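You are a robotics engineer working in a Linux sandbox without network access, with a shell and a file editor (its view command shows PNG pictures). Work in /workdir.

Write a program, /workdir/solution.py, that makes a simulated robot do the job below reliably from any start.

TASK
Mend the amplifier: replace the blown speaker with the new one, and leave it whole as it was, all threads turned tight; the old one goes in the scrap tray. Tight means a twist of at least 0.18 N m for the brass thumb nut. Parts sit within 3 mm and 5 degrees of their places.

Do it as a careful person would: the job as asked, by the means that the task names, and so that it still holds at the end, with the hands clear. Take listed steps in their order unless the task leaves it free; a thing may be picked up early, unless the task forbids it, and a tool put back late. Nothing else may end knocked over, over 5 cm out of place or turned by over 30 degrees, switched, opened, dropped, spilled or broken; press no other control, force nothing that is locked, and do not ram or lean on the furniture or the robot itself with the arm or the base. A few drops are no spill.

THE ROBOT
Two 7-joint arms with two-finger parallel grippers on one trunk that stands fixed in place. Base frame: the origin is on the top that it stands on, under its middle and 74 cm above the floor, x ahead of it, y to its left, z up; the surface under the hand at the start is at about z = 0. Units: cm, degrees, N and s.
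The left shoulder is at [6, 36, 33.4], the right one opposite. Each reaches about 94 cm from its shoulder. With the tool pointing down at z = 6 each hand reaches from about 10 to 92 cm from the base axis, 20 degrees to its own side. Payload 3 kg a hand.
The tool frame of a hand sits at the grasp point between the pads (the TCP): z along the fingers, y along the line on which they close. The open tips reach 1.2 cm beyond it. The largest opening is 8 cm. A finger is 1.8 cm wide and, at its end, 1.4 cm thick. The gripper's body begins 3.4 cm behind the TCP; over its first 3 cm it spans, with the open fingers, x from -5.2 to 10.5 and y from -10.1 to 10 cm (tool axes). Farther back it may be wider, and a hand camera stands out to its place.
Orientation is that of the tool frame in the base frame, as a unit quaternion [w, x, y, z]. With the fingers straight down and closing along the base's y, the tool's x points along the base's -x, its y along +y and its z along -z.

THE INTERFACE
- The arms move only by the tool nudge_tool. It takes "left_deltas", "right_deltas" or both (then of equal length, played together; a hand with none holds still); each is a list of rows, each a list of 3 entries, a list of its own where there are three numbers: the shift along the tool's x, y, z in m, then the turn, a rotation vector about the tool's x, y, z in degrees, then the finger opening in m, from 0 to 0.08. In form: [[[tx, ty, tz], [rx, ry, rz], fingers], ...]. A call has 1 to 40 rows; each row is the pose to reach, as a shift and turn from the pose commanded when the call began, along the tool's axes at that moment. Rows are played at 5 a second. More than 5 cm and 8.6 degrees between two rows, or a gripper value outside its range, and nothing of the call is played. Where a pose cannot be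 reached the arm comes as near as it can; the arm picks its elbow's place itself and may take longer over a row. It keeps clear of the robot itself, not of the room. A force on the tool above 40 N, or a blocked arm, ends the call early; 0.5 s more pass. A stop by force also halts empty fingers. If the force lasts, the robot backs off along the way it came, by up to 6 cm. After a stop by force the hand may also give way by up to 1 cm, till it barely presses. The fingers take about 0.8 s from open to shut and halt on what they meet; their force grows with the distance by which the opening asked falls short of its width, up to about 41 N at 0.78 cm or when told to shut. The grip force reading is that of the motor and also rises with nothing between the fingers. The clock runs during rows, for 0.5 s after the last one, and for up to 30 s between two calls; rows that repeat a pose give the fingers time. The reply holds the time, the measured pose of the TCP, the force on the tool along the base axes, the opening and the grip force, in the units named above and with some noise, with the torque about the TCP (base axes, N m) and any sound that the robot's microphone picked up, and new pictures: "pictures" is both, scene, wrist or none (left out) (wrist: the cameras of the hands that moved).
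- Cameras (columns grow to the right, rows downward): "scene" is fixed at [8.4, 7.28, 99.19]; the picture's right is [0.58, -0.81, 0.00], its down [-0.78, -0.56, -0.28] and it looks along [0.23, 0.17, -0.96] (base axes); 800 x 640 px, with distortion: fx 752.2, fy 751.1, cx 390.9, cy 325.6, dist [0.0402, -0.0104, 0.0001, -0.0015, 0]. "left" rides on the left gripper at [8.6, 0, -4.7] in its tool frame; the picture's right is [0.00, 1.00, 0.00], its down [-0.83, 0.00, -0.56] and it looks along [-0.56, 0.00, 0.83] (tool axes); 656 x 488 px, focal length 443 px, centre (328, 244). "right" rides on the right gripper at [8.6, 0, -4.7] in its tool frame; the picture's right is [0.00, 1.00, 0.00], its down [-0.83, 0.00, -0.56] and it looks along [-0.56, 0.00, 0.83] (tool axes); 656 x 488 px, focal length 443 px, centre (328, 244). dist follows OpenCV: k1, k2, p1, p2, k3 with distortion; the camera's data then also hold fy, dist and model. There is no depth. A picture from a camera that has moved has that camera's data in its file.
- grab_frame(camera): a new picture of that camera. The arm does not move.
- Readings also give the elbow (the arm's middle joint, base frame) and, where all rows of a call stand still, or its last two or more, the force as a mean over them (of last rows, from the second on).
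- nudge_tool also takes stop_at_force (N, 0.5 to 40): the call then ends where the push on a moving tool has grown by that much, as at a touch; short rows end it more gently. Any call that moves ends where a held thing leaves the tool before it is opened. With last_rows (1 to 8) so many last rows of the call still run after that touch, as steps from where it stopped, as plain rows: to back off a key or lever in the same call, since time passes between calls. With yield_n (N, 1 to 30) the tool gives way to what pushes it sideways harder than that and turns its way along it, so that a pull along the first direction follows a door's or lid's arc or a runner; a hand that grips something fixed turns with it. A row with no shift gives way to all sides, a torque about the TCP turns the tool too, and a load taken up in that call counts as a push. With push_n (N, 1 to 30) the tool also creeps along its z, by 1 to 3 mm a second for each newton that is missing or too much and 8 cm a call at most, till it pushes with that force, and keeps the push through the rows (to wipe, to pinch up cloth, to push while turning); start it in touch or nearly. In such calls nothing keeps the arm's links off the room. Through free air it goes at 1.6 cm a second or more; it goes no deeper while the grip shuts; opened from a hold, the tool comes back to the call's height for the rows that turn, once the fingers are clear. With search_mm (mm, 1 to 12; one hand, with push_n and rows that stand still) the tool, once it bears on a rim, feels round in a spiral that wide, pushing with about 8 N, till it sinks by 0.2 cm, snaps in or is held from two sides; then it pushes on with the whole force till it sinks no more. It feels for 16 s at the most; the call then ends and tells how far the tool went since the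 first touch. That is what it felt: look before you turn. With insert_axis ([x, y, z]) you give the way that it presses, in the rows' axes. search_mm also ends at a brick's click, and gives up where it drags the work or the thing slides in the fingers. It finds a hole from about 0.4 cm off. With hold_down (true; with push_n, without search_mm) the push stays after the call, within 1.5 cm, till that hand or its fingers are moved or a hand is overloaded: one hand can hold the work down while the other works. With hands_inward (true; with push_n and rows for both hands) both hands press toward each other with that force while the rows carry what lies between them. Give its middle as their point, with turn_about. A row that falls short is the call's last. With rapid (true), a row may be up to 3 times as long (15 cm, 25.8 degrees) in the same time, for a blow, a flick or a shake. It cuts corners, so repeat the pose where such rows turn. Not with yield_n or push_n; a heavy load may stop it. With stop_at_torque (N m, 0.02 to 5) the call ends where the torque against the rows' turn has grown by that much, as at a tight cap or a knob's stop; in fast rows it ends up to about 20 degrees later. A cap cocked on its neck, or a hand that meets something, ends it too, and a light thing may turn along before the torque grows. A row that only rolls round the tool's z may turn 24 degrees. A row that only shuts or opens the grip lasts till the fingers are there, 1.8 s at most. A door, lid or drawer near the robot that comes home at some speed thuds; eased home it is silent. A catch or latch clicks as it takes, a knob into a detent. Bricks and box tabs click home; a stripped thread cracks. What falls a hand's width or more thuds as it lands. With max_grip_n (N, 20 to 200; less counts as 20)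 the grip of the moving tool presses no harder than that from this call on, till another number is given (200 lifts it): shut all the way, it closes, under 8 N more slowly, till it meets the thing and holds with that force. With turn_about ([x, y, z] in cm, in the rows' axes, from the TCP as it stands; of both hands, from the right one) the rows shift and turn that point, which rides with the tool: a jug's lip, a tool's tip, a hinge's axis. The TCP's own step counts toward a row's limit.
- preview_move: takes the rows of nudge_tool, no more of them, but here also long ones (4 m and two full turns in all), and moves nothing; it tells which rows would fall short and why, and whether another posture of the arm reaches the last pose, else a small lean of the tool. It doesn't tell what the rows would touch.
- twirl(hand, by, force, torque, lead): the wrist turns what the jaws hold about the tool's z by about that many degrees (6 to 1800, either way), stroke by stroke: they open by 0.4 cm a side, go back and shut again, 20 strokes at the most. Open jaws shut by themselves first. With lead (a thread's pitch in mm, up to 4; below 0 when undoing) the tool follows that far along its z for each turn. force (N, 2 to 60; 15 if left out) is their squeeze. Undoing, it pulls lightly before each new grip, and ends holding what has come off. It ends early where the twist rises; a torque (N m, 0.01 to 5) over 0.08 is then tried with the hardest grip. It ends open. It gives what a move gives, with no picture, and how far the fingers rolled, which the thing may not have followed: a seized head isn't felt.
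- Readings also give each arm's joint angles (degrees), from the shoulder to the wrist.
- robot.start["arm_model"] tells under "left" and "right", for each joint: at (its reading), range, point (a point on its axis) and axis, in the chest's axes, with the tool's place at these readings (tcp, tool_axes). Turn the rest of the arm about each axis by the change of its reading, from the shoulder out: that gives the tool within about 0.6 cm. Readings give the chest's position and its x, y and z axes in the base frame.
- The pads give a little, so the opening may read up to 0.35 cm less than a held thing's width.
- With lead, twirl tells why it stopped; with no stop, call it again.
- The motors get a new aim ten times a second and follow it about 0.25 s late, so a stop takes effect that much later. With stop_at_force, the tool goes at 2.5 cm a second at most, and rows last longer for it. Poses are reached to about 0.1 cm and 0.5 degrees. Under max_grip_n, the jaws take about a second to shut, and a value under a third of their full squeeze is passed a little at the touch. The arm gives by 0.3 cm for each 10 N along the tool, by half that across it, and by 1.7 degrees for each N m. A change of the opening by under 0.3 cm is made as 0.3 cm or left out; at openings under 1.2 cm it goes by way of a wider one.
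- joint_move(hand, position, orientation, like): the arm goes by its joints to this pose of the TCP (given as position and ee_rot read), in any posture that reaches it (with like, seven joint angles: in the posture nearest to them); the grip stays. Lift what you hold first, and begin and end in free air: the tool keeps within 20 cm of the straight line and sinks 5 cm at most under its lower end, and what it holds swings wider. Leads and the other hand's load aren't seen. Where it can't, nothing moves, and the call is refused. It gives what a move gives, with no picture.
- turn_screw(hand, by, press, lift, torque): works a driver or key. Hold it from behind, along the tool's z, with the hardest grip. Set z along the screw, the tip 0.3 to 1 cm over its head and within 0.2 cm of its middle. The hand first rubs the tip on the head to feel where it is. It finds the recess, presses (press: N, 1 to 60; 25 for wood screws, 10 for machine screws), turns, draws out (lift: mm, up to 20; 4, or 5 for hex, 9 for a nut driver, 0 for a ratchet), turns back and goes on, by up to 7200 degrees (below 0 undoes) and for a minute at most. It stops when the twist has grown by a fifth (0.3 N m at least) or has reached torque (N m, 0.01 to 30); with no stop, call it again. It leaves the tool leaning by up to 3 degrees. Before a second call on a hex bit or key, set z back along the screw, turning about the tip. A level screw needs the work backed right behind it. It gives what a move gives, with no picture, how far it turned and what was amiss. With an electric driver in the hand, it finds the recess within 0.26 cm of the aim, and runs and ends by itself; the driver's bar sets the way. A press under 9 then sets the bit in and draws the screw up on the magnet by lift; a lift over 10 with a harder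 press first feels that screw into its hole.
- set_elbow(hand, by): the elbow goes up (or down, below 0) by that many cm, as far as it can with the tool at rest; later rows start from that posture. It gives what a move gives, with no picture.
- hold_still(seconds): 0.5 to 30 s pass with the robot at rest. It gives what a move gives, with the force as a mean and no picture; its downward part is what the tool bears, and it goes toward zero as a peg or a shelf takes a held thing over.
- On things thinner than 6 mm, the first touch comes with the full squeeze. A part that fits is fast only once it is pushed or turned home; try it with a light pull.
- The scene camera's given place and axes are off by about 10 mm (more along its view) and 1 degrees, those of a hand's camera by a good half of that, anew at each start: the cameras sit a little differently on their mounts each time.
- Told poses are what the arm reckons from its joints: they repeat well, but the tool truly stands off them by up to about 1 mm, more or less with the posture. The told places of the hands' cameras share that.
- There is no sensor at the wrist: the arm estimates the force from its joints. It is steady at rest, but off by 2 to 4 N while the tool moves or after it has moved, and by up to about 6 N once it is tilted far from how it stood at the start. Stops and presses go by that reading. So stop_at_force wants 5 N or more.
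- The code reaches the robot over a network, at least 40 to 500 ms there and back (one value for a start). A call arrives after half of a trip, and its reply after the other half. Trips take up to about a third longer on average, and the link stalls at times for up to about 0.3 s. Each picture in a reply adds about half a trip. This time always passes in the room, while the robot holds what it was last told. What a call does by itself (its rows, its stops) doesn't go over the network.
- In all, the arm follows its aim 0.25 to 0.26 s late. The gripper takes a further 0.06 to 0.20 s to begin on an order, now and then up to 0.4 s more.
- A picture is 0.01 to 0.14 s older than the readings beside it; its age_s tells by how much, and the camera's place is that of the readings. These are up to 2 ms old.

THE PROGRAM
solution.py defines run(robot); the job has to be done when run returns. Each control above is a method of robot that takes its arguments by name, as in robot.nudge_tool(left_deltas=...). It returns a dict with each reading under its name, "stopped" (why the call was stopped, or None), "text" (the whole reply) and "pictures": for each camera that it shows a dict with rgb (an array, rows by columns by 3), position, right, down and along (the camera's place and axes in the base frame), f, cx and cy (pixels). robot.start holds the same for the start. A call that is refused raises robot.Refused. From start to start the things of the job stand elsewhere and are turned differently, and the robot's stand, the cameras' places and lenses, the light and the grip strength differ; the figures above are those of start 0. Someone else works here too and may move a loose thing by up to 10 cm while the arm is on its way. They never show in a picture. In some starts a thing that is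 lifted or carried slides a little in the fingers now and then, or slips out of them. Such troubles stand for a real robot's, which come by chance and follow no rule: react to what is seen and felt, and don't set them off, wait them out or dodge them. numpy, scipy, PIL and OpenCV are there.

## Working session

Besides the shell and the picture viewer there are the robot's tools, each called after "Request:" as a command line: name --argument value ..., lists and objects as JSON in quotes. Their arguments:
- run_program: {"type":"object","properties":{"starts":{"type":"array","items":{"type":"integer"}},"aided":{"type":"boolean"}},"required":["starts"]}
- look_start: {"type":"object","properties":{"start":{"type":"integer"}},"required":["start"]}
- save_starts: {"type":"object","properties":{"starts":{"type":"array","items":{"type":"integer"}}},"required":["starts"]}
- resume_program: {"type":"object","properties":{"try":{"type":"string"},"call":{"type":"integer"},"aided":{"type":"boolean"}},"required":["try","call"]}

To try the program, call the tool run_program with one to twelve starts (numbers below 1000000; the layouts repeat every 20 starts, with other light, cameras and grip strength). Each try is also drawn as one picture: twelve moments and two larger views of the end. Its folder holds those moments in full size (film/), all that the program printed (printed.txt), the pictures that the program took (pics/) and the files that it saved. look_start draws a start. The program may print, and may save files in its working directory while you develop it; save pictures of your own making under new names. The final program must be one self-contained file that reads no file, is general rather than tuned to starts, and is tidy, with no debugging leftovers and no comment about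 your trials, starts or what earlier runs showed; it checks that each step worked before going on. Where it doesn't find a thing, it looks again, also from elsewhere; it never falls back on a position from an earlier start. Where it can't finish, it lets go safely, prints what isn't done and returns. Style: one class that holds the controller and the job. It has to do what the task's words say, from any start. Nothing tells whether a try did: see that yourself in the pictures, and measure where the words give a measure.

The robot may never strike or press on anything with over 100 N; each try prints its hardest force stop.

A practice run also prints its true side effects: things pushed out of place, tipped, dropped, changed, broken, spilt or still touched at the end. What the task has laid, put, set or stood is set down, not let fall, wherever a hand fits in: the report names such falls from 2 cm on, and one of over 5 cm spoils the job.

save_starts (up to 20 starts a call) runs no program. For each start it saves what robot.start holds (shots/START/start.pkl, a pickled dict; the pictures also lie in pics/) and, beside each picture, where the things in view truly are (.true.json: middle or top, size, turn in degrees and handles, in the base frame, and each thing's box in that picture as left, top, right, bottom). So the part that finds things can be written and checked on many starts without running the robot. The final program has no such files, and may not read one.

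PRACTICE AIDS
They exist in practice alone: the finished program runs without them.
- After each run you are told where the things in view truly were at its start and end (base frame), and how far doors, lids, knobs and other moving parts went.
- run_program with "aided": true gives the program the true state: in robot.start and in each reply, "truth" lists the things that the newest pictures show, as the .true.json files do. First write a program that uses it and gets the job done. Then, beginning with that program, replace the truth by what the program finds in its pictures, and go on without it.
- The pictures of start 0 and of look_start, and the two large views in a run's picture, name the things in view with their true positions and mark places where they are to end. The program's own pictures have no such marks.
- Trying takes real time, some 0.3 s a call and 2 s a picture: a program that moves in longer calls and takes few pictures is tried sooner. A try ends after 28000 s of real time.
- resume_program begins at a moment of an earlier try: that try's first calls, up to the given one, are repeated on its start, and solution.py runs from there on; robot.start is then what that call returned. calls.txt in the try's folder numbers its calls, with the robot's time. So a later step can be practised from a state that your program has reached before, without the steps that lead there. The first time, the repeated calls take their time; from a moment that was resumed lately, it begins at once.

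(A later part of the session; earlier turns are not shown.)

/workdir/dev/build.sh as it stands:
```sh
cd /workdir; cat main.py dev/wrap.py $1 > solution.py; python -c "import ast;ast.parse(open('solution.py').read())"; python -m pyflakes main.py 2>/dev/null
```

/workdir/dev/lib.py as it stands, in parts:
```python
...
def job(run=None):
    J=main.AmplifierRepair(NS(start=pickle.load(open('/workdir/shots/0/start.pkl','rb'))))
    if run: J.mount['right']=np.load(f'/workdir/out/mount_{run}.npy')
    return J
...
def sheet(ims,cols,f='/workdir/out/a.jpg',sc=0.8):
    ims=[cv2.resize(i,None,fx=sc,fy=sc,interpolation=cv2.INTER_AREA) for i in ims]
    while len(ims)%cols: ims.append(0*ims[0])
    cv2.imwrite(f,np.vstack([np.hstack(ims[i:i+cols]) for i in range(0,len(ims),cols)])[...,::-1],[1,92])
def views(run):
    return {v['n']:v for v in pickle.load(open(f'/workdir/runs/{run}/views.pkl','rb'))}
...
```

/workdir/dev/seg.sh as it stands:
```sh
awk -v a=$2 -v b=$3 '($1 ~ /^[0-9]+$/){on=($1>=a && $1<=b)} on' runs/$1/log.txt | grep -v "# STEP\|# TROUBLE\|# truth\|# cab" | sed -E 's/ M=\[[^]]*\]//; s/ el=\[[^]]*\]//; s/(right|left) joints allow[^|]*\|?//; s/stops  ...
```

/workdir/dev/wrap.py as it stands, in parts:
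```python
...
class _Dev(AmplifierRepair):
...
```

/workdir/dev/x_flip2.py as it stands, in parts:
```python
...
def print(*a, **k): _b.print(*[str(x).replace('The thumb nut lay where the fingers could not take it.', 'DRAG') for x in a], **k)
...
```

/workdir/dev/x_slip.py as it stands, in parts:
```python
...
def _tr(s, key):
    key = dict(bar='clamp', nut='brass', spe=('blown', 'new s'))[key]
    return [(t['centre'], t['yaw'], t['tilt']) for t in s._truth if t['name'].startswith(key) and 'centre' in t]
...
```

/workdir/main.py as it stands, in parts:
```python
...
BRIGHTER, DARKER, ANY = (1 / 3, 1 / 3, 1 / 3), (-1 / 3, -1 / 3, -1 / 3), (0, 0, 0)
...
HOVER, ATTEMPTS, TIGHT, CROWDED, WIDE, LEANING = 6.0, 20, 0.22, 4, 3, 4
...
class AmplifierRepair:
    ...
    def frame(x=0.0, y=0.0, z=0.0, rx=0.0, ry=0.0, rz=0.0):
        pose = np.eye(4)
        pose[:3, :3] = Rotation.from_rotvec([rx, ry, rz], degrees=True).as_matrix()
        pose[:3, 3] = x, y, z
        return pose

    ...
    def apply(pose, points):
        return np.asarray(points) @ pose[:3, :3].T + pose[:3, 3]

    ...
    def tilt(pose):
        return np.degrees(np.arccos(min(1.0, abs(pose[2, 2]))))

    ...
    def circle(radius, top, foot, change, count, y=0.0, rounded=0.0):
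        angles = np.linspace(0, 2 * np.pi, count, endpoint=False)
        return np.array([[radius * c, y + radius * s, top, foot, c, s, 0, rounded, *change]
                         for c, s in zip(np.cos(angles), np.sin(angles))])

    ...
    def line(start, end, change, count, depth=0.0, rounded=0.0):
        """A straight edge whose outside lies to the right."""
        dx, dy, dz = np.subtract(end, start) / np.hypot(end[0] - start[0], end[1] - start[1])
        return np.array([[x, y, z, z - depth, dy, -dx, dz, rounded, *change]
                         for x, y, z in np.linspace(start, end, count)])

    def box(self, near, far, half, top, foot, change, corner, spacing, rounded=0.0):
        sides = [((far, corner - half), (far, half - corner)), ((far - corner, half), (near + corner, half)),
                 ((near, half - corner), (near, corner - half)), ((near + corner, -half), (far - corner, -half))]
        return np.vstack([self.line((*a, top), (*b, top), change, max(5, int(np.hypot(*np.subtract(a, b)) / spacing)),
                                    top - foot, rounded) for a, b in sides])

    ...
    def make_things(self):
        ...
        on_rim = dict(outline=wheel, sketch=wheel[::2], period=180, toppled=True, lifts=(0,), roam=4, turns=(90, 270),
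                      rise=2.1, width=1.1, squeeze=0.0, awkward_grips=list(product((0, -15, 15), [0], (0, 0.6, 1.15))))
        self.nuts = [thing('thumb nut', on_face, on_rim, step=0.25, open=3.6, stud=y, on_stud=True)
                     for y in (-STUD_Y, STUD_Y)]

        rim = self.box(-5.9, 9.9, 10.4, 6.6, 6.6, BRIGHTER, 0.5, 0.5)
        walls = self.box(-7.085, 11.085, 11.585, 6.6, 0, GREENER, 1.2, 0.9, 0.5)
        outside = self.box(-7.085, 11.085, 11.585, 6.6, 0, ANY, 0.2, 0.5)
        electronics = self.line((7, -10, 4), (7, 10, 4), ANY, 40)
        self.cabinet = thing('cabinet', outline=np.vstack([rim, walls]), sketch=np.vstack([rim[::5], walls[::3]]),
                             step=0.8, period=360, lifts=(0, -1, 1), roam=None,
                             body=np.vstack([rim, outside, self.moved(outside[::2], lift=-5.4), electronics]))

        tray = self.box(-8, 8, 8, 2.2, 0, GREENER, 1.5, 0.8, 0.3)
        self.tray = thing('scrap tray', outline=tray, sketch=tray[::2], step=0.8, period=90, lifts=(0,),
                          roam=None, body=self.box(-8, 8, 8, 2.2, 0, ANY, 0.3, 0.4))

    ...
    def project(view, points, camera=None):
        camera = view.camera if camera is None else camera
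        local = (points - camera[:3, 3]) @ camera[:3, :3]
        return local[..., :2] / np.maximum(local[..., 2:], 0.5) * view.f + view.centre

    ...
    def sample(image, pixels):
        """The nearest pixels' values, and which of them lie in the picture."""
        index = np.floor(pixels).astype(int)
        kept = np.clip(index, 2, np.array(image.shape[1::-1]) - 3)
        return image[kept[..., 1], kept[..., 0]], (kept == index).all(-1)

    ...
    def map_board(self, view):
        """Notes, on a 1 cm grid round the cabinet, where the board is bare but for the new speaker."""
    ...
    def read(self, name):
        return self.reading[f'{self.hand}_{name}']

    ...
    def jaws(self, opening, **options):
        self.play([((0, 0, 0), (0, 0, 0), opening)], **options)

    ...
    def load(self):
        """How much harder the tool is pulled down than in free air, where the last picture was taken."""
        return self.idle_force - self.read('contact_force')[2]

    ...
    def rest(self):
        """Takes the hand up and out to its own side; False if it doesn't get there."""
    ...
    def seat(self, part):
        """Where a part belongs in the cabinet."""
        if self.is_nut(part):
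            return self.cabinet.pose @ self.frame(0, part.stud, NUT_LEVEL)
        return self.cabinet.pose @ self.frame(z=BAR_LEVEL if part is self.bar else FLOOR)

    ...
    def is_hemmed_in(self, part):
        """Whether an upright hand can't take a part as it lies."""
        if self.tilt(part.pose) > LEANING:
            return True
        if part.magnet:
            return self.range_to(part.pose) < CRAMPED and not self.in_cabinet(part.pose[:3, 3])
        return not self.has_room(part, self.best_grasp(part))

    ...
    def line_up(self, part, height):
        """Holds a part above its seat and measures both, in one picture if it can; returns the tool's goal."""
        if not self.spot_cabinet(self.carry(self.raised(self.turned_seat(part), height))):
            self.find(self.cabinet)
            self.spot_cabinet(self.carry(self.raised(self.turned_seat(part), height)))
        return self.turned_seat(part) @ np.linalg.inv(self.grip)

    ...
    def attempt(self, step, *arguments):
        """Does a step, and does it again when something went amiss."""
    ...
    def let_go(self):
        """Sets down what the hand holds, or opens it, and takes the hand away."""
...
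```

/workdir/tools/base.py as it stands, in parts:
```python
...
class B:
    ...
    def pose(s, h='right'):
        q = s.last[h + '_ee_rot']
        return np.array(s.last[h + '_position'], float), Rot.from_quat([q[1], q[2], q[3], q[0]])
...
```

```bash
cd /workdir && for r in 042_start102 042_start39; do grep -n "40 N\|rose to\|above" runs/$r/log.txt | grep -v "grown" | cut -c1-260 | head -5; done; sh dev/seg.sh 042_start39 228 242 200 | cut -c1-210; cd dev; python - <<'E'
from lib import *
V=views('042_start39'); ns=[n for n in V if n>205][:14]; print(ns)
sheet([cv2.imdecode(V[n]['png'],1) for n in (ns[0],ns[3],ns[6],ns[9])],2,sc=0.9)
E
```

```text
482:331 t=709.4 r nudge n=9 {'stop_at_force': 7} p=[20.0, -2.21, 2.18] F=[-0.4, 0.5, -0.4] M=[-0.15, -0.23, -0.01] gap=2.13 g=41.2 j=[-59, -27, 142, 152, 76, 17, -80] el=[0, -16, 59] right joints allow a turn about the tool's z of: [200.0, -140.0] | stops so f
483:332 t=710.6 r nudge n=1 {} p=[19.99, -2.22, 2.2] F=[-0.5, -0.3, 0.3] M=[-0.1, -0.19, -0.01] gap=3.33 g=0.2 j=[-59, -27, 142, 152, 76, 17, -80] el=[0, -16, 59] right joints allow a turn about the tool's z of: [200.0, -140.0] | stops so far: 1, the hardest a
484:333 t=712.2 r nudge n=4 {} p=[19.95, -2.18, 8.15] F=[0.5, 1.2, -1.1] M=[-0.09, -0.07, 0.05] gap=3.33 g=0.1 j=[-39, -14, 118, 160, 48, 18, -58] el=[2, -23, 63] right joints allow a turn about the tool's z of: [190.0, -180.0] | stops so far: 1, the hardest a
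485:334 t=713.2 r nudge n=1 {'pictures': 'wrist'} p=[19.96, -2.18, 8.15] F=[0.8, 1.2, -1.1] M=[-0.08, -0.03, 0.05] gap=3.33 g=0.0 j=[-39, -14, 118, 160, 48, 18, -58] el=[2, -23, 63] right joints allow a turn about the tool's z of: [190.0, -180.0] | stops so fa
489:335 t=714.6 r nudge n=2 {} p=[20.02, -2.2, 12.2] F=[-0.3, 0.9, 0.0] M=[-0.14, -0.09, -0.03] gap=3.64 g=0.0 j=[-4, -15, 80, 161, 40, 25, -52] el=[0, -27, 64] right joints allow a turn about the tool's z of: [190.0, -170.0] | stops so far: 1, the hardest at 
535:350 t=685.7 r nudge n=16 {'stop_at_force': 8} p=[35.9, 11.72, 6.71] F=[0.0, -0.2, 1.0] M=[0.16, 0.14, 0.07] gap=3.6 g=0.0 j=[39, 30, 17, 121, -6, 34, -31] el=[22, -20, 57] right joints allow a turn about the tool's z of: [190.0, -210.0] | stops so far: 1, 
536:351 t=686.9 r nudge n=5 {'stop_at_force': 8} p=[35.94, 11.7, 6.71] F=[1.2, 0.1, 1.3] M=[0.12, 0.19, 0.16] gap=3.6 g=0.1 j=[39, 30, 17, 121, -6, 34, -31] el=[22, -20, 57] right joints allow a turn about the tool's z of: [190.0, -210.0] | stops so far: 1, th
537:352 t=688.1 r nudge n=3 {} p=[35.97, 11.62, 12.71] F=[0.5, -1.2, -0.5] M=[0.06, 0.06, -0.01] gap=3.6 g=0.0 j=[37, 23, 20, 122, -3, 40, -32] el=[20, -22, 60] right joints allow a turn about the tool's z of: [190.0, -210.0] | stops so far: 1, the hardest at 
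540:353 t=689.2 r nudge n=3 {} p=[35.92, 11.58, 19.99] F=[-0.5, 0.7, -0.3] M=[0.01, 0.16, 0.26] gap=3.6 g=0.1 j=[35, 15, 22, 121, 0, 49, -34] el=[17, -25, 62] right joints allow a turn about the tool's z of: [160.0, -210.0] | stops so far: 1, the hardest at 40
541:354 t=690.9 r nudge n=5 {} p=[35.77, 22.65, 26.25] F=[-1.0, -0.2, 1.7] M=[0.28, 0.1, 0.23] gap=3.6 g=0.1 j=[60, 50, 16, 52, -23, 111, -19] el=[19, -10, 47] right joints allow a turn about the tool's z of: [150.0, -200.0] | stops so far: 1, the hardest at 4
228 n=11 {'push_n': 7.7} p=[35.61, 20.13, 5.47] F=[-2.2, -2.1, 6.8] gap=0.0 g=29.9 j=[3, 81, 75, 101, -84, 74, -78] 
229 n=2 {} p=[35.7, 20.08, 11.17] F=[-0.8, 2.0, 0.2] gap=0.0 g=29.8 j=[1, 78, 80, 103, -80, 77, -78] 
230 n=3 {} p=[35.71, 20.07, 20.04] F=[0.5, 1.1, 0.7] gap=0.0 g=29.5 j=[0, 73, 87, 102, -74, 84, -80] 
231 n=8 {} p=[31.43, 16.07, 26.11] F=[-0.3, 0.9, -1.2] gap=0.0 g=29.8 j=[-15, 60, 96, 130, -99, 74, -87] 
232 n=1 {'pictures': 'wrist'} p=[31.44, 16.08, 26.11] F=[0.7, 0.6, -1.0] gap=0.0 g=29.7 j=[-15, 60, 96, 130, -98, 74, -87] 
   # spot_bar False False [35.26 18.27  3.59][ 0.   0.  -1.6] []
233 n=6 {} p=[39.37, 26.06, 34.29] F=[-1.3, 0.6, -1.0] gap=0.0 g=29.8 j=[1, 60, 92, 102, -94, 76, -103] 
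234 n=1 {'pictures': 'wrist'} p=[39.35, 26.03, 34.27] F=[-1.2, 1.0, -0.8] gap=0.0 g=29.2 j=[1, 60, 92, 102, -94, 76, -103] 
   # spot_bar False False [35.26 18.27  3.59][ 0.   0.  -1.6] []
235 n=7 {} p=[39.43, 6.04, 34.07] F=[-2.3, 1.2, 0.5] gap=0.0 g=29.2 j=[-39, 66, 110, 137, -92, 75, -104] 
236 n=1 {'pictures': 'wrist'} p=[39.46, 6.03, 34.08] F=[-2.2, 1.0, 0.9] gap=0.0 g=29.4 j=[-39, 66, 110, 136, -92, 75, -104] 
   # spot_bar True False [35.83 20.06  3.59][-1.   6.1  0.2] ['0.79/282', '0.78/282', '0.79/282', '0.79/282', '0.79/282', '0.80/282', '0.69/197', '0.68/197', '0.68/197', '0.67/197', '0.78/197', '0.79/
237 n=20 {} p=[35.88, 20.08, 12.3] F=[0.3, 0.7, 1.0] gap=3.6 g=0.2 j=[3, 71, 75, 100, -66, 73, 6] 
238 n=4 {'saf': 12} p=[35.99, 20.15, 10.98] F=[-0.1, 1.6, 1.9] gap=3.6 g=0.1 j=[3, 72, 74, 99, -67, 72, 5] 
239 n=1 {'pictures': 'wrist'} p=[36.01, 20.13, 11.0] F=[0.0, 1.7, 1.9] gap=3.6 g=0.1 j=[3, 72, 74, 99, -67, 72, 5] 
240 n=16 {'saf': 8} p=[35.96, 20.14, 6.4] F=[-1.2, 0.1, 3.7] gap=3.58 g=0.1 j=[5, 74, 70, 99, -70, 69, 6]  stopped in row 15 :  changed by as much as was asked; 
241 n=4 {'saf': 8} p=[35.93, 20.13, 6.36] F=[-1.6, 0.4, 1.8] gap=3.6 g=0.1 j=[5, 74, 70, 99, -70, 68, 6]  stopped in row 3 :  changed by as much as was asked; 
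242 n=2 {} p=[36.04, 20.11, 12.39] F=[-0.4, 0.6, -1.0] gap=3.6 g=0.1 j=[3, 70, 75, 99, -66, 73, 5] 
[208, 210, 212, 220, 222, 224, 232, 234, 236, 239, 245, 247, 249, 257]
```

View /workdir/out/a.jpg

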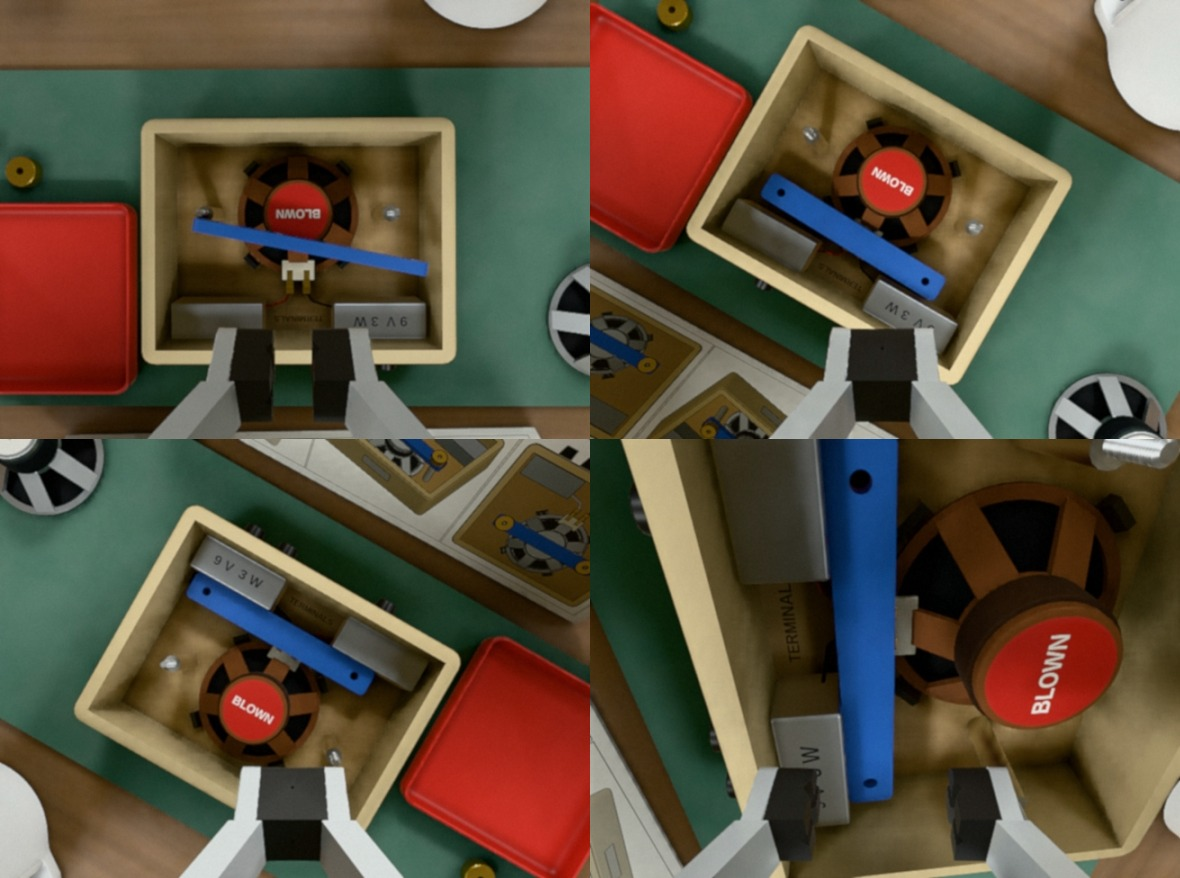

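```bash
cd /workdir && sh dev/seg.sh 042_start102 320 331 230; grep -v "#" runs/042_start39/log.txt | grep -B2 -m1 "stops so far" | cut -c1-330;  grep -v "#" runs/042_start102/log.txt | sed -E 's/.* j=(\[[^]]*\]).*/\1/' | awk 'NR%16==0{printf "%d %s  ", NR, $0} NR%64==0{print ""}'
```

```text
320 n=9 {} p=[28.07, 14.7, 14.84] F=[-1.0, 2.1, -1.8] gap=3.64 g=0.1 j=[-56, -31, 122, 124, 38, 45, -24] 
321 n=1 {'pictures': 'wrist'} p=[28.07, 14.68, 14.84] F=[-0.8, 2.2, -1.6] gap=3.64 g=0.1 j=[-56, -31, 122, 125, 38, 44, -24] 
   # spot clamp bar True [28.07 14.69  7.29][ -0.9  -0.  -24.9] ['0.92/97']
322 n=16 {'saf': 8} p=[28.08, 14.68, 8.55] F=[-0.2, 0.0, -2.7] gap=3.64 g=0.0 j=[-63, -38, 130, 123, 47, 40, -30] 
323 n=1 {} p=[28.09, 14.67, 8.55] F=[0.2, -0.3, -2.1] gap=2.13 g=40.6 j=[-63, -38, 130, 123, 47, 40, -30] 
324 n=8 {'saf': 14} p=[28.09, 14.68, 11.38] F=[0.7, 0.0, -1.7] gap=2.13 g=40.9 j=[-60, -35, 126, 124, 43, 42, -28] 
325 n=1 {} p=[28.09, 14.68, 11.34] F=[0.9, 0.1, -0.9] gap=2.13 g=41.0 j=[-60, -35, 126, 124, 43, 42, -27] 
326 n=7 {} p=[20.02, -2.13, 11.53] F=[0.9, -0.1, -2.0] gap=2.13 g=41.0 j=[-9, -13, 84, 161, 33, 24, -21] 
327 n=4 {} p=[20.13, -2.16, 11.47] F=[0.0, 0.6, 0.0] gap=2.13 g=41.2 j=[-5, -9, 79, 162, 25, 22, -40] 
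328 n=15 {'saf': 12} p=[20.11, -2.11, 5.72] F=[0.4, 0.0, -0.9] gap=2.13 g=41.0 j=[-59, -16, 137, 157, 47, 15, -57] 
329 n=1 {'pictures': 'wrist'} p=[20.09, -2.11, 5.72] F=[0.5, 0.0, -0.9] gap=2.13 g=41.0 j=[-58, -16, 137, 157, 47, 15, -57] 
   # grip clamp bar [ 0.   -0.04  1.28][ 2.2 -0.1 90. ] ['0.86/43', '0.86/43', '0.53/45', '0.86/43']
330 n=7 {'saf': 7} p=[20.13, -2.18, 3.12] F=[-0.6, 0.2, -1.8] gap=2.13 g=40.6 j=[-64, -23, 145, 154, 69, 14, -75] 
331 n=9 {'saf': 7} p=[20.0, -2.21, 2.18] F=[-0.4, 0.5, -0.4] gap=2.13 g=41.2 j=[-59, -27, 142, 152, 76, 17, -80]   stopped in row 8 :  passed its limit at 40 N (the readings are from after the stop); 
348 t=681.7 r nudge n=3 {'stop_at_force': 12} p=[35.89, 11.74, 11.16] F=[-0.7, 1.0, 2.4] M=[-0.1, 0.04, -0.01] gap=3.6 g=0.0 j=[38, 25, 19, 122, -3, 38, -32] el=[20, -22, 59] right joints allow a turn about the tool's z of: [190.0, -210.0]
349 t=682.5 r nudge n=1 {'pictures': 'wrist'} p=[35.88, 11.72, 11.14] F=[-0.8, 0.9, 2.5] M=[-0.1, 0.05, -0.03] gap=3.6 g=0.0 j=[38, 25, 19, 122, -3, 38, -32] el=[20, -22, 59] right joints allow a turn about the tool's z of: [190.0, -210.0]
350 t=685.7 r nudge n=16 {'stop_at_force': 8} p=[35.9, 11.72, 6.71] F=[0.0, -0.2, 1.0] M=[0.16, 0.14, 0.07] gap=3.6 g=0.0 j=[39, 30, 17, 121, -6, 34, -31] el=[22, -20, 57] right joints allow a turn about the tool's z of: [190.0, -210.0] | stops so far: 1, the hardest at 40 N | stopped in row 13 (right hand): the force on the too
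16 [32, 17, 29, 110, -9, 56, -90]  32 [82, 22, -18, 129, 14, 30, 78]  48 [79, 22, -15, 129, 10, 30, 65]  64 [77, 21, -13, 130, 10, 30, 64]  
80 [27, 11, 24, 160, -25, 11, -105]  96 [65, 38, 4, 101, -4, 42, 66]  112 [64, 37, 4, 101, -4, 42, 65]  128 [63, 37, 6, 101, -5, 42, 66]  
144 [-42, 4, 93, 168, -18, 13, -162]  160 [-73, -31, 99, 105, 57, 97, 44]  176 [-6, -15, 81, 161, 34, 26, -46]  192 [-64, -37, 128, 114, 40, 48, -49]  
208 [-64, -37, 127, 114, 39, 49, -32]  224 [-5, -15, 80, 161, 35, 26, -47]  240 [-65, -36, 129, 115, 38, 47, -48]  256 [-34, -10, 103, 154, 55, 27, -46]  
272 [-4, -13, 79, 161, 31, 25, -44]  288 [-4, -14, 79, 161, 32, 26, -46]  304 [-66, -36, 129, 115, 38, 47, -48]  320 [-56, -31, 122, 124, 38, 45, -24]  
336 [-6, -17, 82, 160, 38, 27, -49]  352 [-65, -36, 129, 114, 38, 48, -49]  368 [-51, -24, 119, 133, 34, 39, -21]  384 [18, -6, 52, 162, 12, 22, -32]  
400 [12, -7, 59, 162, 15, 22, -33]  416 [20, 35, 50, 114, -36, 48, 0]  432 [20, 32, 50, 115, -33, 48, 4]  448 [6, 9, 55, 160, -29, 16, -2]  
464 [-56, -14, 117, 102, 13, 72, -33]  
```

```bash
cd /workdir && for d in runs/032_* runs/042_*; do echo -n "${d#runs/}: "; awk '/# STEP/{printf "%s:%s ", substr($3,1,5), j3} /^[0-9]+ t=[0-9.]+ r /{split($0,a," j=\\["); split(a[2],b,", "); j3=b[3]}' $d/log.txt | cut -c1-170; echo; done; python - <<'E'
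import pickle
d=pickle.load(open('/workdir/shots/0/start.pkl','rb')); print(d['arm_model']['right']['range'])
E
grep -h "hardest" runs/032_*/log.txt | grep -o "hardest at [0-9]* N" | sort | uniq -c
```

```text
032_start12: surve: plan_:1 take_:1 take_:42 put_a:90 scrap:110 gathe:110 put_a:110 put_a:110 fit_p:110 fit_p:40 gathe:40 put_a:40 put_a:40 fit_p:40 fit_n:128 fit_n:16 tight:-5 tight:

032_start30: surve: plan_:1 take_:1 take_:48 put_a:86 scrap:43 gathe:31 put_a:31 put_a:31 fit_p:31 gathe:15 put_a:15 put_a:15 fit_p:15 fit_n:32 fit_n:50 tight:25 tight:11 tight:44 ins

032_start38: surve: plan_:-2 take_:-2 take_:43 put_a:93 scrap:110 gathe:110 put_a:110 put_a:110 fit_p:110 fit_p:38 fit_p:38 gathe:38 put_a:38 put_a:38 fit_p:38 fit_n:127 fit_n:42 tigh

032_start39: surve: plan_:1 take_:1 take_:41 put_a:74 scrap:41 gathe:31 put_a:31 put_a:31 fit_p:31 fit_p:17 gathe:17 put_a:17 put_a:17 fit_p:17 fit_n:33 fit_n:3 fit_n:3 fit_n:10 fit_n

032_start4: surve: plan_:0 take_:0 take_:42 put_a:88 scrap:114 gathe:36 put_a:36 put_a:36 fit_p:36 fit_p:20 gathe:20 put_a:20 put_a:20 fit_p:20 fit_n:37 fit_n:11 tight:27 tight:22 ti

032_start40: surve: plan_:0 take_:0 take_:44 put_a:83 scrap:111 gathe:37 put_a:37 put_a:37 fit_p:37 gathe:20 put_a:20 put_a:20 fit_p:20 fit_n:37 fit_n:27 tight:22 tight:5 tight:25 ins

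032_start41: surve: plan_:0 take_:0 take_:40 put_a:82 scrap:78 gathe:72 put_a:72 put_a:72 fit_p:72 gathe:1 put_a:1 put_a:1 fit_p:1 fit_n:17 fit_n:3 tight:20 tight:-13 tight:36 inspe:4

032_start42: surve: plan_:0 take_:0 take_:44 put_a:90 scrap:44 gathe:35 put_a:35 put_a:35 fit_p:35 gathe:18 put_a:18 put_a:18 fit_p:18 fit_n:35 fit_n:10 tight:-16 tight:21 tight:4 ins

032_start43: surve: plan_:0 take_:0 take_:40 put_a:76 scrap:40 gathe:28 put_a:28 put_a:28 fit_p:28 gathe:12 put_a:12 put_a:12 fit_p:12 fit_n:27 fit_n:2 tight:-25 tight:18 tight:38 ins

032_start9: surve: plan_:3 take_:3 take_:46 put_a:88 scrap:109 gathe:110 put_a:110 put_a:110 fit_p:110 gathe:40 put_a:40 put_a:40 fit_p:40 fit_n:128 fit_n:15 tight:-5 tight:-6 tight:

042_start102: surve: plan_:-6 take_:-6 take_:32 put_a:93 put_a:121 fit_p:114 put_a:128 put_a:127 fit_p:117 put_a:129 put_a:87 fit_p:117 put_a:129 put_a:120 fit_p:118 put_a:129 put_a:11

042_start105: surve: plan_:0 take_:0 take_:38 put_a:74 put_a:30 fit_p:38 put_a:41 put_a:49 fit_p:112 put_a:48 put_a:65 fit_p:45 put_a:50 put_a:64 fit_p:57 put_a:50 put_a:58 fit_p:54 pu

042_start39: surve: plan_:0 take_:0 take_:41 put_a:82 put_a:85 fit_p:81 put_a:86 put_a:77 put_a:78 put_a:80 put_a:75 put_a:76 put_a:72 put_a:58 put_a:53 put_a:40 put_a:34 put_a:25 put

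[[-164.0, 164.0], [-99.0, 99.0], [-164.0, 164.0], [6.0, 174.0], [-164.0, 164.0], [-33.0, 179.0], [-209.0, 119.0]]
    805 hardest at 40 N
```

```bash
cd /workdir/dev && python - <<'E'
from lib import *
V=views('042_start39'); J=job(); ims=[]
def boxpts(x0,x1,y0,y1,z):
    return np.vstack([np.linspace(a,b,12) for a,b in (((x0,y0,z),(x1,y0,z)),((x1,y0,z),(x1,y1,z)),((x1,y1,z),(x0,y1,z)),((x0,y1,z),(x0,y0,z)))])
for n in (7,9,15,17):
    v=load(J,V[n]); J.mount['right']=V[21]['mount']; v.camera=v.told@J.frame(*V[21]['mount']); C=V[21]['poses']['cab']
    im=np.clip(v.image*1.3,0,255).astype(np.uint8); im=cv2.resize(im,None,fx=2,fy=2,interpolation=cv2.INTER_CUBIC)
    P=np.vstack([boxpts(7.0,9.6,2.7,9.0,4.2),boxpts(7.0,9.6,-9.0,-2.7,4.2)])
    U=J.project(v,J.apply(C,P))*2
    for u in U: cv2.circle(im,(int(u[0]),int(u[1])),2,(255,0,255),-1)
    c=np.clip(U.mean(0).astype(int),(330,330),(1312-330,976-330))
    ims.append(im[c[1]-330:c[1]+330,c[0]-330:c[0]+330])
sheet(ims,2,sc=0.85)
E
```

```text
Traceback (most recent call last):
  File "<stdin>", line 6, in <module>
KeyError: 7
```

View /workdir/out/a.jpg

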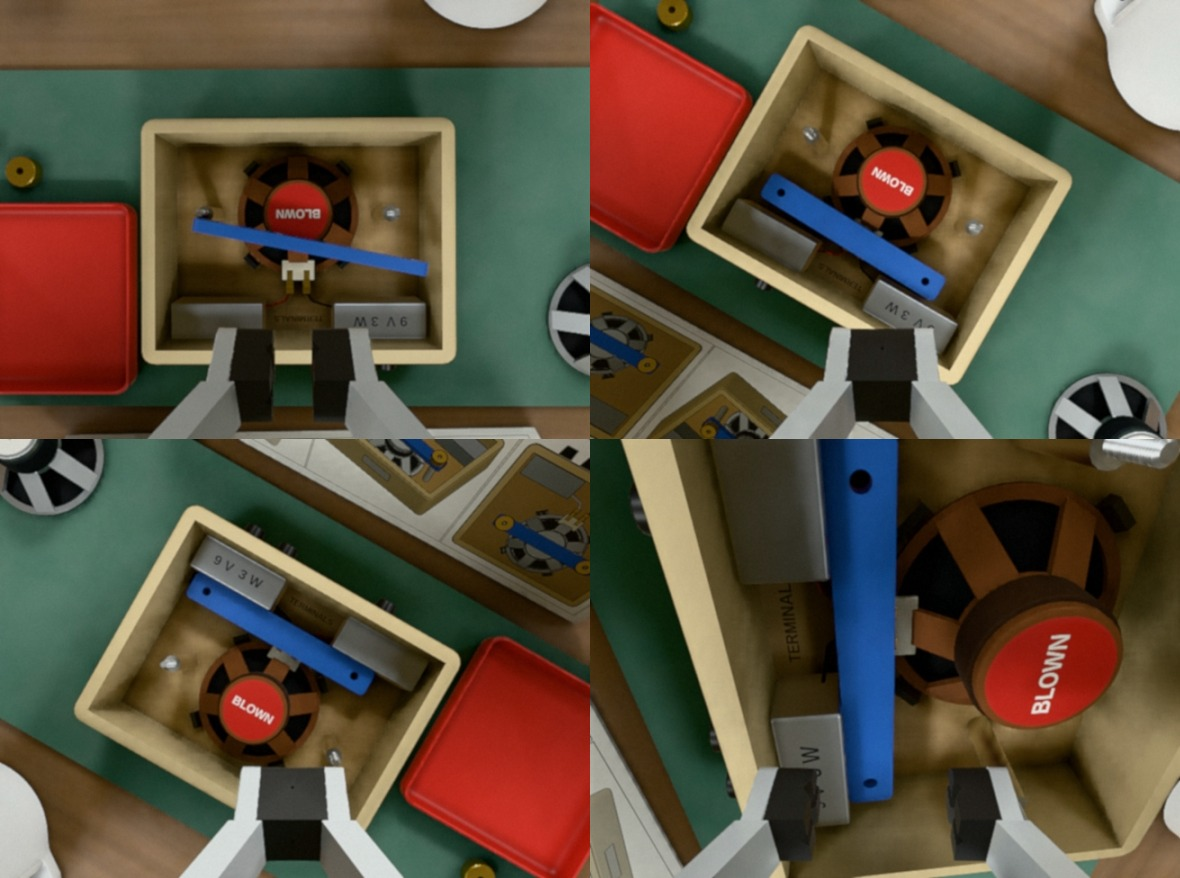

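```bash
cd /workdir/dev && cat > t_el.py <<'E'
from lib import *
V=views('042_start39'); J=job(); ims=[]; ns=sorted(V)
def boxpts(x0,x1,y0,y1,z):
    return np.vstack([np.linspace(a,b,12) for a,b in (((x0,y0,z),(x1,y0,z)),((x1,y0,z),(x1,y1,z)),((x1,y1,z),(x0,y1,z)),((x0,y1,z),(x0,y0,z)))])
L=V[ns[9]]
for n in (ns[2],ns[3],ns[5],ns[7]):
    v=load(J,V[n]); v.camera=v.told@J.frame(*L['mount']); C=L['poses']['cab']
    im=np.clip(v.image*1.3,0,255).astype(np.uint8); im=cv2.resize(im,None,fx=2,fy=2,interpolation=cv2.INTER_CUBIC)
    P=np.vstack([boxpts(7.0,9.6,2.7,9.0,4.2),boxpts(7.0,9.6,-9.0,-2.7,4.2)])
    U=J.project(v,J.apply(C,P))*2
    for u in U: cv2.circle(im,(int(u[0]),int(u[1])),2,(255,0,255),-1)
    c=np.clip(U.mean(0).astype(int),(330,330),(1312-330,976-330))
    ims.append(im[c[1]-330:c[1]+330,c[0]-330:c[0]+330])
sheet(ims,2,sc=0.75)
E
python t_el.py
```

```text
(no output)
```

View /workdir/out/a.jpg

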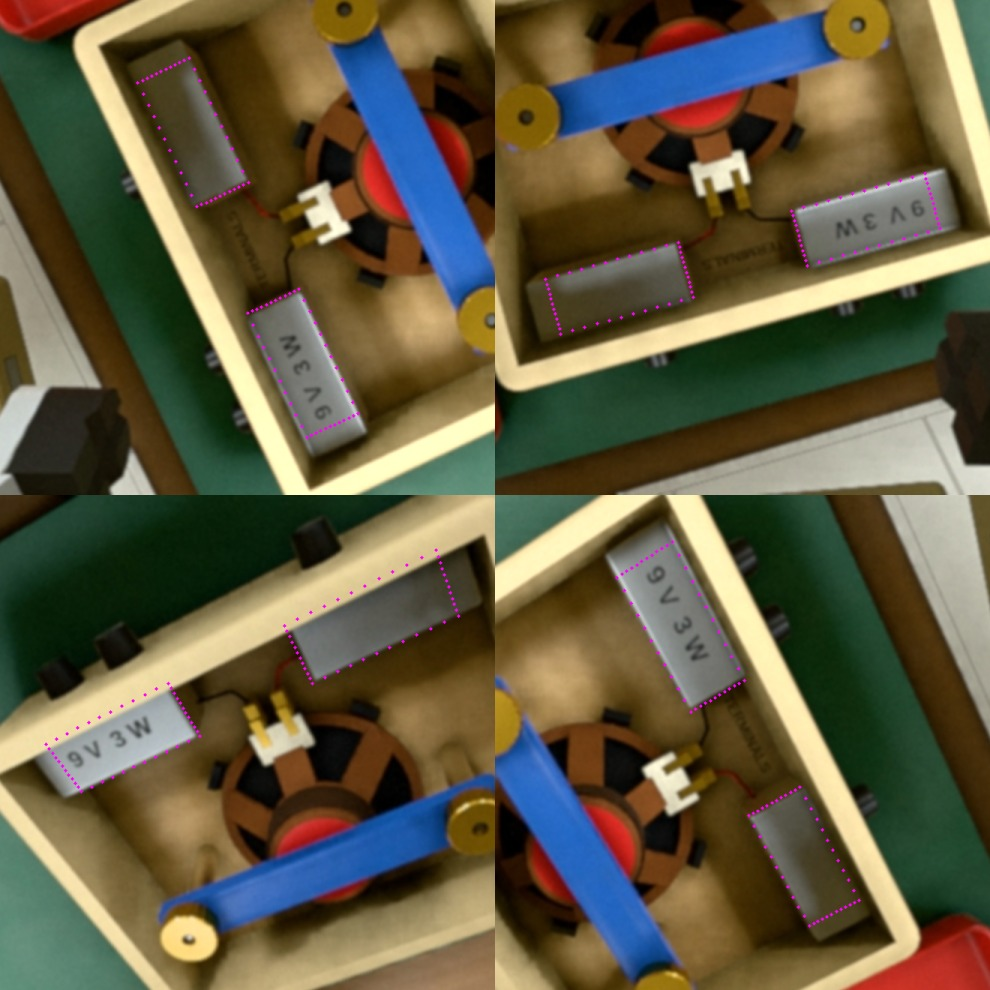

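```bash
cd /workdir && python - <<'E'
s=open('main.py').read()
a='''        """Whether an upright hand can't take a part as it lies."""
        if self.tilt(part.pose) > LEANING:
            return True
'''
b='''        """Whether an upright hand can't take a part as it lies, or tip it over where it stands."""
        if self.tilt(part.pose) > LEANING or part.toppled and part.pose[2, 3] > self.level + 0.8:
            return True
'''
assert a in s
s=s.replace(a,b).replace("self.line((7, -10, 4), (7, 10, 4), ANY, 40)","self.line((7, -10, 4.2), (7, 10, 4.2), ANY, 40)")
open('main.py','w').write(s)
E
cat > dev/x_nutdrop.py <<'E'

def _mend(s):
    s.attempt(s.survey); s.attempt(s.plan_places)
    rng = np.random.default_rng(int(s.robot.start['right_position'][0] * 100))
    try:
        s.attempt(s.take_off_nut, s.nuts[0])
        nut = s.nuts[1]
        s._next = (nut, int(rng.integers(1, 5)))
        s.attempt(s.take_off_nut, nut)
        for k in range(8):
            nut = s.nuts[k % 2]
            s.attempt(s.pick, nut, s.seat(nut))
            s.line_up(nut, 3.5)
            s._count = int(rng.integers(0, 9 if k % 2 else 5))
            if k in (0, 3): s._count = 0; s.attempt(lambda: s.held and s.jaws(nut.squeeze))
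            s.attempt(s.put_aside, nut)
            print('   back', s.robot.n, _tr(s, 'nut'))
    except RuntimeError as e: print(e); s.let_go()
    s.rest()
_Dev.mend = _mend
E
sh dev/build.sh "dev/x_slip.py dev/x_nutdrop.py"
```

```text
(no output)
```

Request:
run_program --starts '[103,4,7]' --aided true

```text
start 103: the program ran to its end; ended at 358 s after 183 calls; force stops 0; side effects: none; picture: runs/043_start103/film.png
truly, at the start (base frame, cm): new speaker middle [39.3, 43.8, 3.4], turned -96.0 degrees; clamp bar middle [30.0, 19.0, 7.6], turned -90.0 degrees; brass thumb nut middle [30.0, 25.8, 8.6], turned -90.0 degrees; brass thumb nut middle [30.0, 12.2, 8.6], turned -90.0 degrees; blown speaker middle [30.4, 19.0, 4.6], turned -90.0 degrees; scrap tray top [37.0, -3.2, 1.3], turned -90.0 degrees; speaker change leaflet middle [60.9, 18.6, 13.3], turned -89.0 degrees; scrap tray middle [37.0, -3.2, 2.0], turned -90.0 degrees; drum pad set volume knob middle [81.1, -7.0, 8.4], turned to 0.0 degrees (shut 0.0, open 270.0); practice amplifier cabinet middle [32.7, 19.0, 4.9], turned -90.0 degrees; blue pedal lead middle [31.4, 65.3, 0.4]; amplifier work board middle [32.0, 19.0, 0.5], turned -90.0 degrees; drum pad set power switch middle [80.6, -22.0, 9.0], turned to -0.0 degrees (shut 0.0, open 36.0); red pedal lead middle [31.4, 73.7, 0.4]
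truly, at the end (base frame, cm): new speaker middle [39.3, 43.9, 3.4], turned -96.0 degrees; clamp bar middle [29.9, 18.9, 7.6], turned -90.0 degrees; brass thumb nut middle [24.6, 30.1, 8.1], turned 150.0 degrees; brass thumb nut middle [21.1, 1.0, 1.5], turned 95.0 degrees; blown speaker middle [30.3, 18.9, 4.6], turned -90.0 degrees; scrap tray top [37.0, -3.2, 1.3], turned -90.0 degrees; blue pedal lead middle [31.4, 65.3, 0.4]; yellow pedal lead middle [31.4, -27.3, 0.4]; red pedal lead middle [31.4, 73.7, 0.4]; scrap tray middle [37.0, -3.2, 2.0], turned -90.0 degrees
truly, parts that move: drum pad set volume knob turns from 0 (shut) to 270 (open) degrees: 0 at the start, 0 to 0 on the way, 0 at the end; drum pad set power switch turns from 0 (shut) to 36 (open) degrees: -0 at the start, -0 to -0 on the way, -0 at the end
26: No room was seen on the board for the clamp bar.
slip at [29.9 25.8 11.6] 130: The thumb nut slipped out of the fingers.
landed [([29.9, 25.7, 9.2], 165.0, 0), ([21.1, 1.0, 1.5], 95.0, 0)]
140: The arm could not go down.
142: The arm could not go down.
144: The arm could not go down.
146: The arm could not go down.
148: The arm could not go down.
150: The arm could not go down.
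152: The arm could not go down.
154: The arm could not go down.
156: The arm could not go down.
158: The arm could not go down.
160: The arm could not go down.
162: The arm could not go down.
164: The arm could not go down.
166: The arm could not go down.
168: The arm could not go down.
170: The arm could not go down.
172: The arm could not go down.
174: The arm could not go down.
176: The arm could not go down.
a step failed again and again
cpu 27

start 4: the program ran to its end; ended at 649 s after 358 calls; force stops 0; side effects: none; picture: runs/043_start4/film.png
truly, at the start (base frame, cm): new speaker middle [28.9, 44.7, 3.4], turned -159.0 degrees; clamp bar middle [30.0, 19.0, 7.6], turned -90.0 degrees; brass thumb nut middle [30.0, 25.8, 8.6], turned -90.0 degrees; brass thumb nut middle [30.0, 12.2, 8.6], turned -90.0 degrees; blown speaker middle [30.4, 19.0, 4.6], turned -90.0 degrees; scrap tray top [37.0, -3.2, 1.3], turned -90.0 degrees; speaker change leaflet middle [60.3, 6.8, 13.3], turned -90.0 degrees; scrap tray middle [37.0, -3.2, 2.0], turned -90.0 degrees; blue pedal lead middle [31.4, 65.3, 0.4]; practice amplifier cabinet middle [32.6, 19.0, 4.9], turned -90.0 degrees; snare pad middle [95.0, 12.0, 8.5], slid to -0.0 (shut 0.0, open 0.3); red pedal lead middle [31.4, 73.7, 0.4]
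truly, at the end (base frame, cm): new speaker middle [28.9, 44.7, 3.4], turned -159.0 degrees; blown speaker middle [30.2, 18.1, 4.6], turned -90.0 degrees; scrap tray top [37.0, -3.2, 1.3], turned -90.0 degrees; yellow pedal lead middle [31.4, -27.3, 0.4]; blue pedal lead middle [31.4, 65.3, 0.4]; green pedal lead middle [31.4, -35.7, 0.4]; red pedal lead middle [31.4, 73.7, 0.4]; scrap tray middle [37.0, -3.2, 2.0], turned -90.0 degrees
truly, parts that move: snare pad slides from 0 (shut) to 3 (open) mm: -0 at the start, -0 to -0 on the way, -0 at the end
slip at [30.  23.6 11.7] 127: The thumb nut slipped out of the fingers.
landed [([30.1, 24.3, 9.1], 162.0, 25), ([26.0, -4.1, 1.5], -168.0, 0)]
slip at [30.1 12.1 13.2] 172: The thumb nut slipped out of the fingers.
landed [([23.9, -8.0, 1.5], 106.0, 0), ([30.1, 12.1, 9.2], 1.0, 0)]
184: The thumb nut is stuck.
196: The thumb nut is stuck.
210: The thumb nut is stuck.
223: The thumb nut is stuck.
235: The thumb nut is stuck.
243: The thumb nut lay where the fingers could not take it.
251: The thumb nut lay where the fingers could not take it.
259: The thumb nut lay where the fingers could not take it.
267: The thumb nut lay where the fingers could not take it.
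275: The thumb nut lay where the fingers could not take it.
283: The thumb nut lay where the fingers could not take it.
291: The thumb nut lay where the fingers could not take it.
299: The thumb nut lay where the fingers could not take it.
307: The thumb nut lay where the fingers could not take it.
315: The thumb nut lay where the fingers could not take it.
323: The thumb nut lay where the fingers could not take it.
331: The thumb nut lay where the fingers could not take it.
339: The thumb nut lay where the fingers could not take it.
347: The thumb nut lay where the fingers could not take it.
355: The thumb nut lay where the fingers could not take it.
a step failed again and again
cpu 65

start 7: the program ran to its end; ended at 345 s after 184 calls; force stops 0; side effects: none; picture: runs/043_start7/film.png
truly, at the start (base frame, cm): new speaker middle [36.3, 45.4, 3.4], turned 180.0 degrees; clamp bar middle [30.0, 19.0, 7.6], turned -90.0 degrees; brass thumb nut middle [30.0, 25.8, 8.6], turned -90.0 degrees; brass thumb nut middle [30.0, 12.2, 8.6], turned -90.0 degrees; blown speaker middle [30.4, 19.0, 4.6], turned -90.0 degrees; scrap tray top [37.0, -3.2, 1.3], turned -90.0 degrees; speaker change leaflet middle [60.5, 20.7, 13.3], turned -93.0 degrees; drum pad set volume knob middle [81.1, -7.0, 8.4], turned to 0.0 degrees (shut 0.0, open 270.0); scrap tray middle [37.0, -3.2, 2.0], turned -90.0 degrees; drum pad set power switch middle [80.6, -22.0, 9.0], turned to -0.0 degrees (shut 0.0, open 36.0); blue pedal lead middle [31.4, 65.3, 0.4]; practice amplifier cabinet middle [32.7, 19.0, 4.9], turned -90.0 degrees; drum pad set middle [93.0, -3.0, 4.8], turned -90.0 degrees; blue patch plug middle [20.5, 63.2, 0.7], turned -90.0 degrees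; amplifier work board middle [32.0, 19.0, 0.5], turned -90.0 degrees; tom pad middle [98.5, -4.5, 8.5], slid to -0.0 (shut 0.0, open 0.3)
truly, at the end (base frame, cm): new speaker middle [36.3, 45.4, 3.4], turned 180.0 degrees; clamp bar middle [29.9, 18.9, 7.6], turned -90.0 degrees; brass thumb nut middle [25.3, 33.3, 1.5], turned -104.0 degrees; brass thumb nut middle [23.0, 0.0, 1.5], turned 97.0 degrees; blown speaker middle [30.4, 18.9, 4.6], turned -90.0 degrees; scrap tray top [37.0, -3.2, 1.3], turned -90.0 degrees; yellow pedal lead middle [31.4, -27.3, 0.4]; blue pedal lead middle [31.4, 65.3, 0.4]; red pedal lead middle [31.4, 73.7, 0.4]; yellow patch plug middle [20.5, -25.2, 0.7], turned -90.0 degrees; scrap tray middle [37.0, -3.2, 2.0], turned -90.0 degrees; blue patch plug middle [20.5, 63.2, 0.7], turned -90.0 degrees; blue patch plug middle [20.5, 67.4, 0.7], turned -90.0 degrees
truly, parts that move: drum pad set volume knob turns from 0 (shut) to 270 (open) degrees: 0 at the start, 0 to 0 on the way, 0 at the end; drum pad set power switch turns from 0 (shut) to 36 (open) degrees: -0 at the start, -0 to -0 on the way, -0 at the end; tom pad slides from 0 (shut) to 3 (open) mm: -0 at the start, -0 to -0 on the way, -0 at the end
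26: No room was seen on the board for the clamp bar.
slip at [28.6 27.9 11.6] 131: The thumb nut slipped out of the fingers.
landed [([29.9, 25.7, 9.2], 166.0, 0), ([23.0, 0.0, 1.5], 97.0, 0)]
141: The arm could not go down.
143: The arm could not go down.
145: The arm could not go down.
147: The arm could not go down.
149: The arm could not go down.
151: The arm could not go down.
153: The arm could not go down.
155: The arm could not go down.
157: The arm could not go down.
159: The arm could not go down.
161: The arm could not go down.
163: The arm could not go down.
165: The arm could not go down.
167: The arm could not go down.
169: The arm could not go down.
171: The arm could not go down.
173: The arm could not go down.
175: The arm could not go down.
177: The arm could not go down.
a step failed again and again
cpu 18
```

```bash
cd /workdir/dev && cat > t_b3.py <<'E'
from lib import *
import glob
ims=[]
for r in ('043_start103','043_start7','043_start4','042_start102'):
    V=views(r); ns=sorted(V); n=ns[8]
    J=job(); v=load(J,V[n]); J.new.pose=V[ns[11]]['poses']['new']
    J.map_board(v); b=J.board.bare
    im=np.clip(v.image,0,255).astype(np.uint8).copy()
    P=J.apply(J.board.pose,np.c_[np.argwhere(b)+0.5,np.zeros(b.sum())])
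    for u in J.project(v,P): cv2.circle(im,(int(u[0]),int(u[1])),1,(255,0,255),-1)
    ims.append(im)
    def hue(points):
        c,i=J.sample(v.log,J.project(v,J.apply(J.cabinet.pose,points))); return c[...,1:]-c[...,:1]
    h=hue(J.box(-9, 13, 13.5, 0, 0, (0,0,0), 0, 1.0)[:, :3]); print(r,n,b.sum(),np.percentile(h,[10,30,50,70,90],axis=0).T.round(2).tolist(), hue(np.array([(-10,y,0) for y in (-28,-20,-10,0,10,20)])).round(2).tolist())
sheet(ims,2,sc=0.9)
E
python t_b3.py
```

```text
043_start103 23 301 [[0.17, 0.43, 0.52, 0.61, 0.71], [-0.0, 0.12, 0.29, 0.33, 0.4]] [[0.4000000059604645, 0.2800000011920929], [0.4300000071525574, 0.30000001192092896], [0.4099999964237213, 0.27000001072883606], [0.49000000953674316, 0.3100000023841858], [0.6600000262260437, 0.41999998688697815], [0.4300000071525574, 0.30000001192092896]]
043_start7 23 66 [[0.35, 0.45, 0.52, 0.63, 0.73], [-0.11, 0.17, 0.24, 0.28, 0.37]] [[0.4099999964237213, 0.25999999046325684], [0.4300000071525574, 0.2800000011920929], [0.4000000059604645, 0.23000000417232513], [0.5, 0.28999999165534973], [0.800000011920929, 0.23000000417232513], [0.5, 0.3400000035762787]]
043_start4 23 891 [[0.29, 0.34, 0.37, 0.41, 0.54], [-0.27, 0.1, 0.14, 0.16, 0.2]] [[0.33000001311302185, 0.17000000178813934], [0.36000001430511475, 0.20000000298023224], [0.30000001192092896, 0.11999999731779099], [0.36000001430511475, 0.15000000596046448], [0.4399999976158142, 0.14000000059604645], [0.36000001430511475, 0.20000000298023224]]
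042_start102 22 884 [[0.27, 0.35, 0.4, 0.43, 0.53], [-0.23, -0.03, 0.1, 0.13, 0.16]] [[0.3199999928474426, 0.12999999523162842], [0.3400000035762787, 0.14000000059604645], [0.3100000023841858, 0.07999999821186066], [0.4099999964237213, 0.11999999731779099], [0.4099999964237213, 0.07000000029802322], [0.3499999940395355, 0.14000000059604645]]
```

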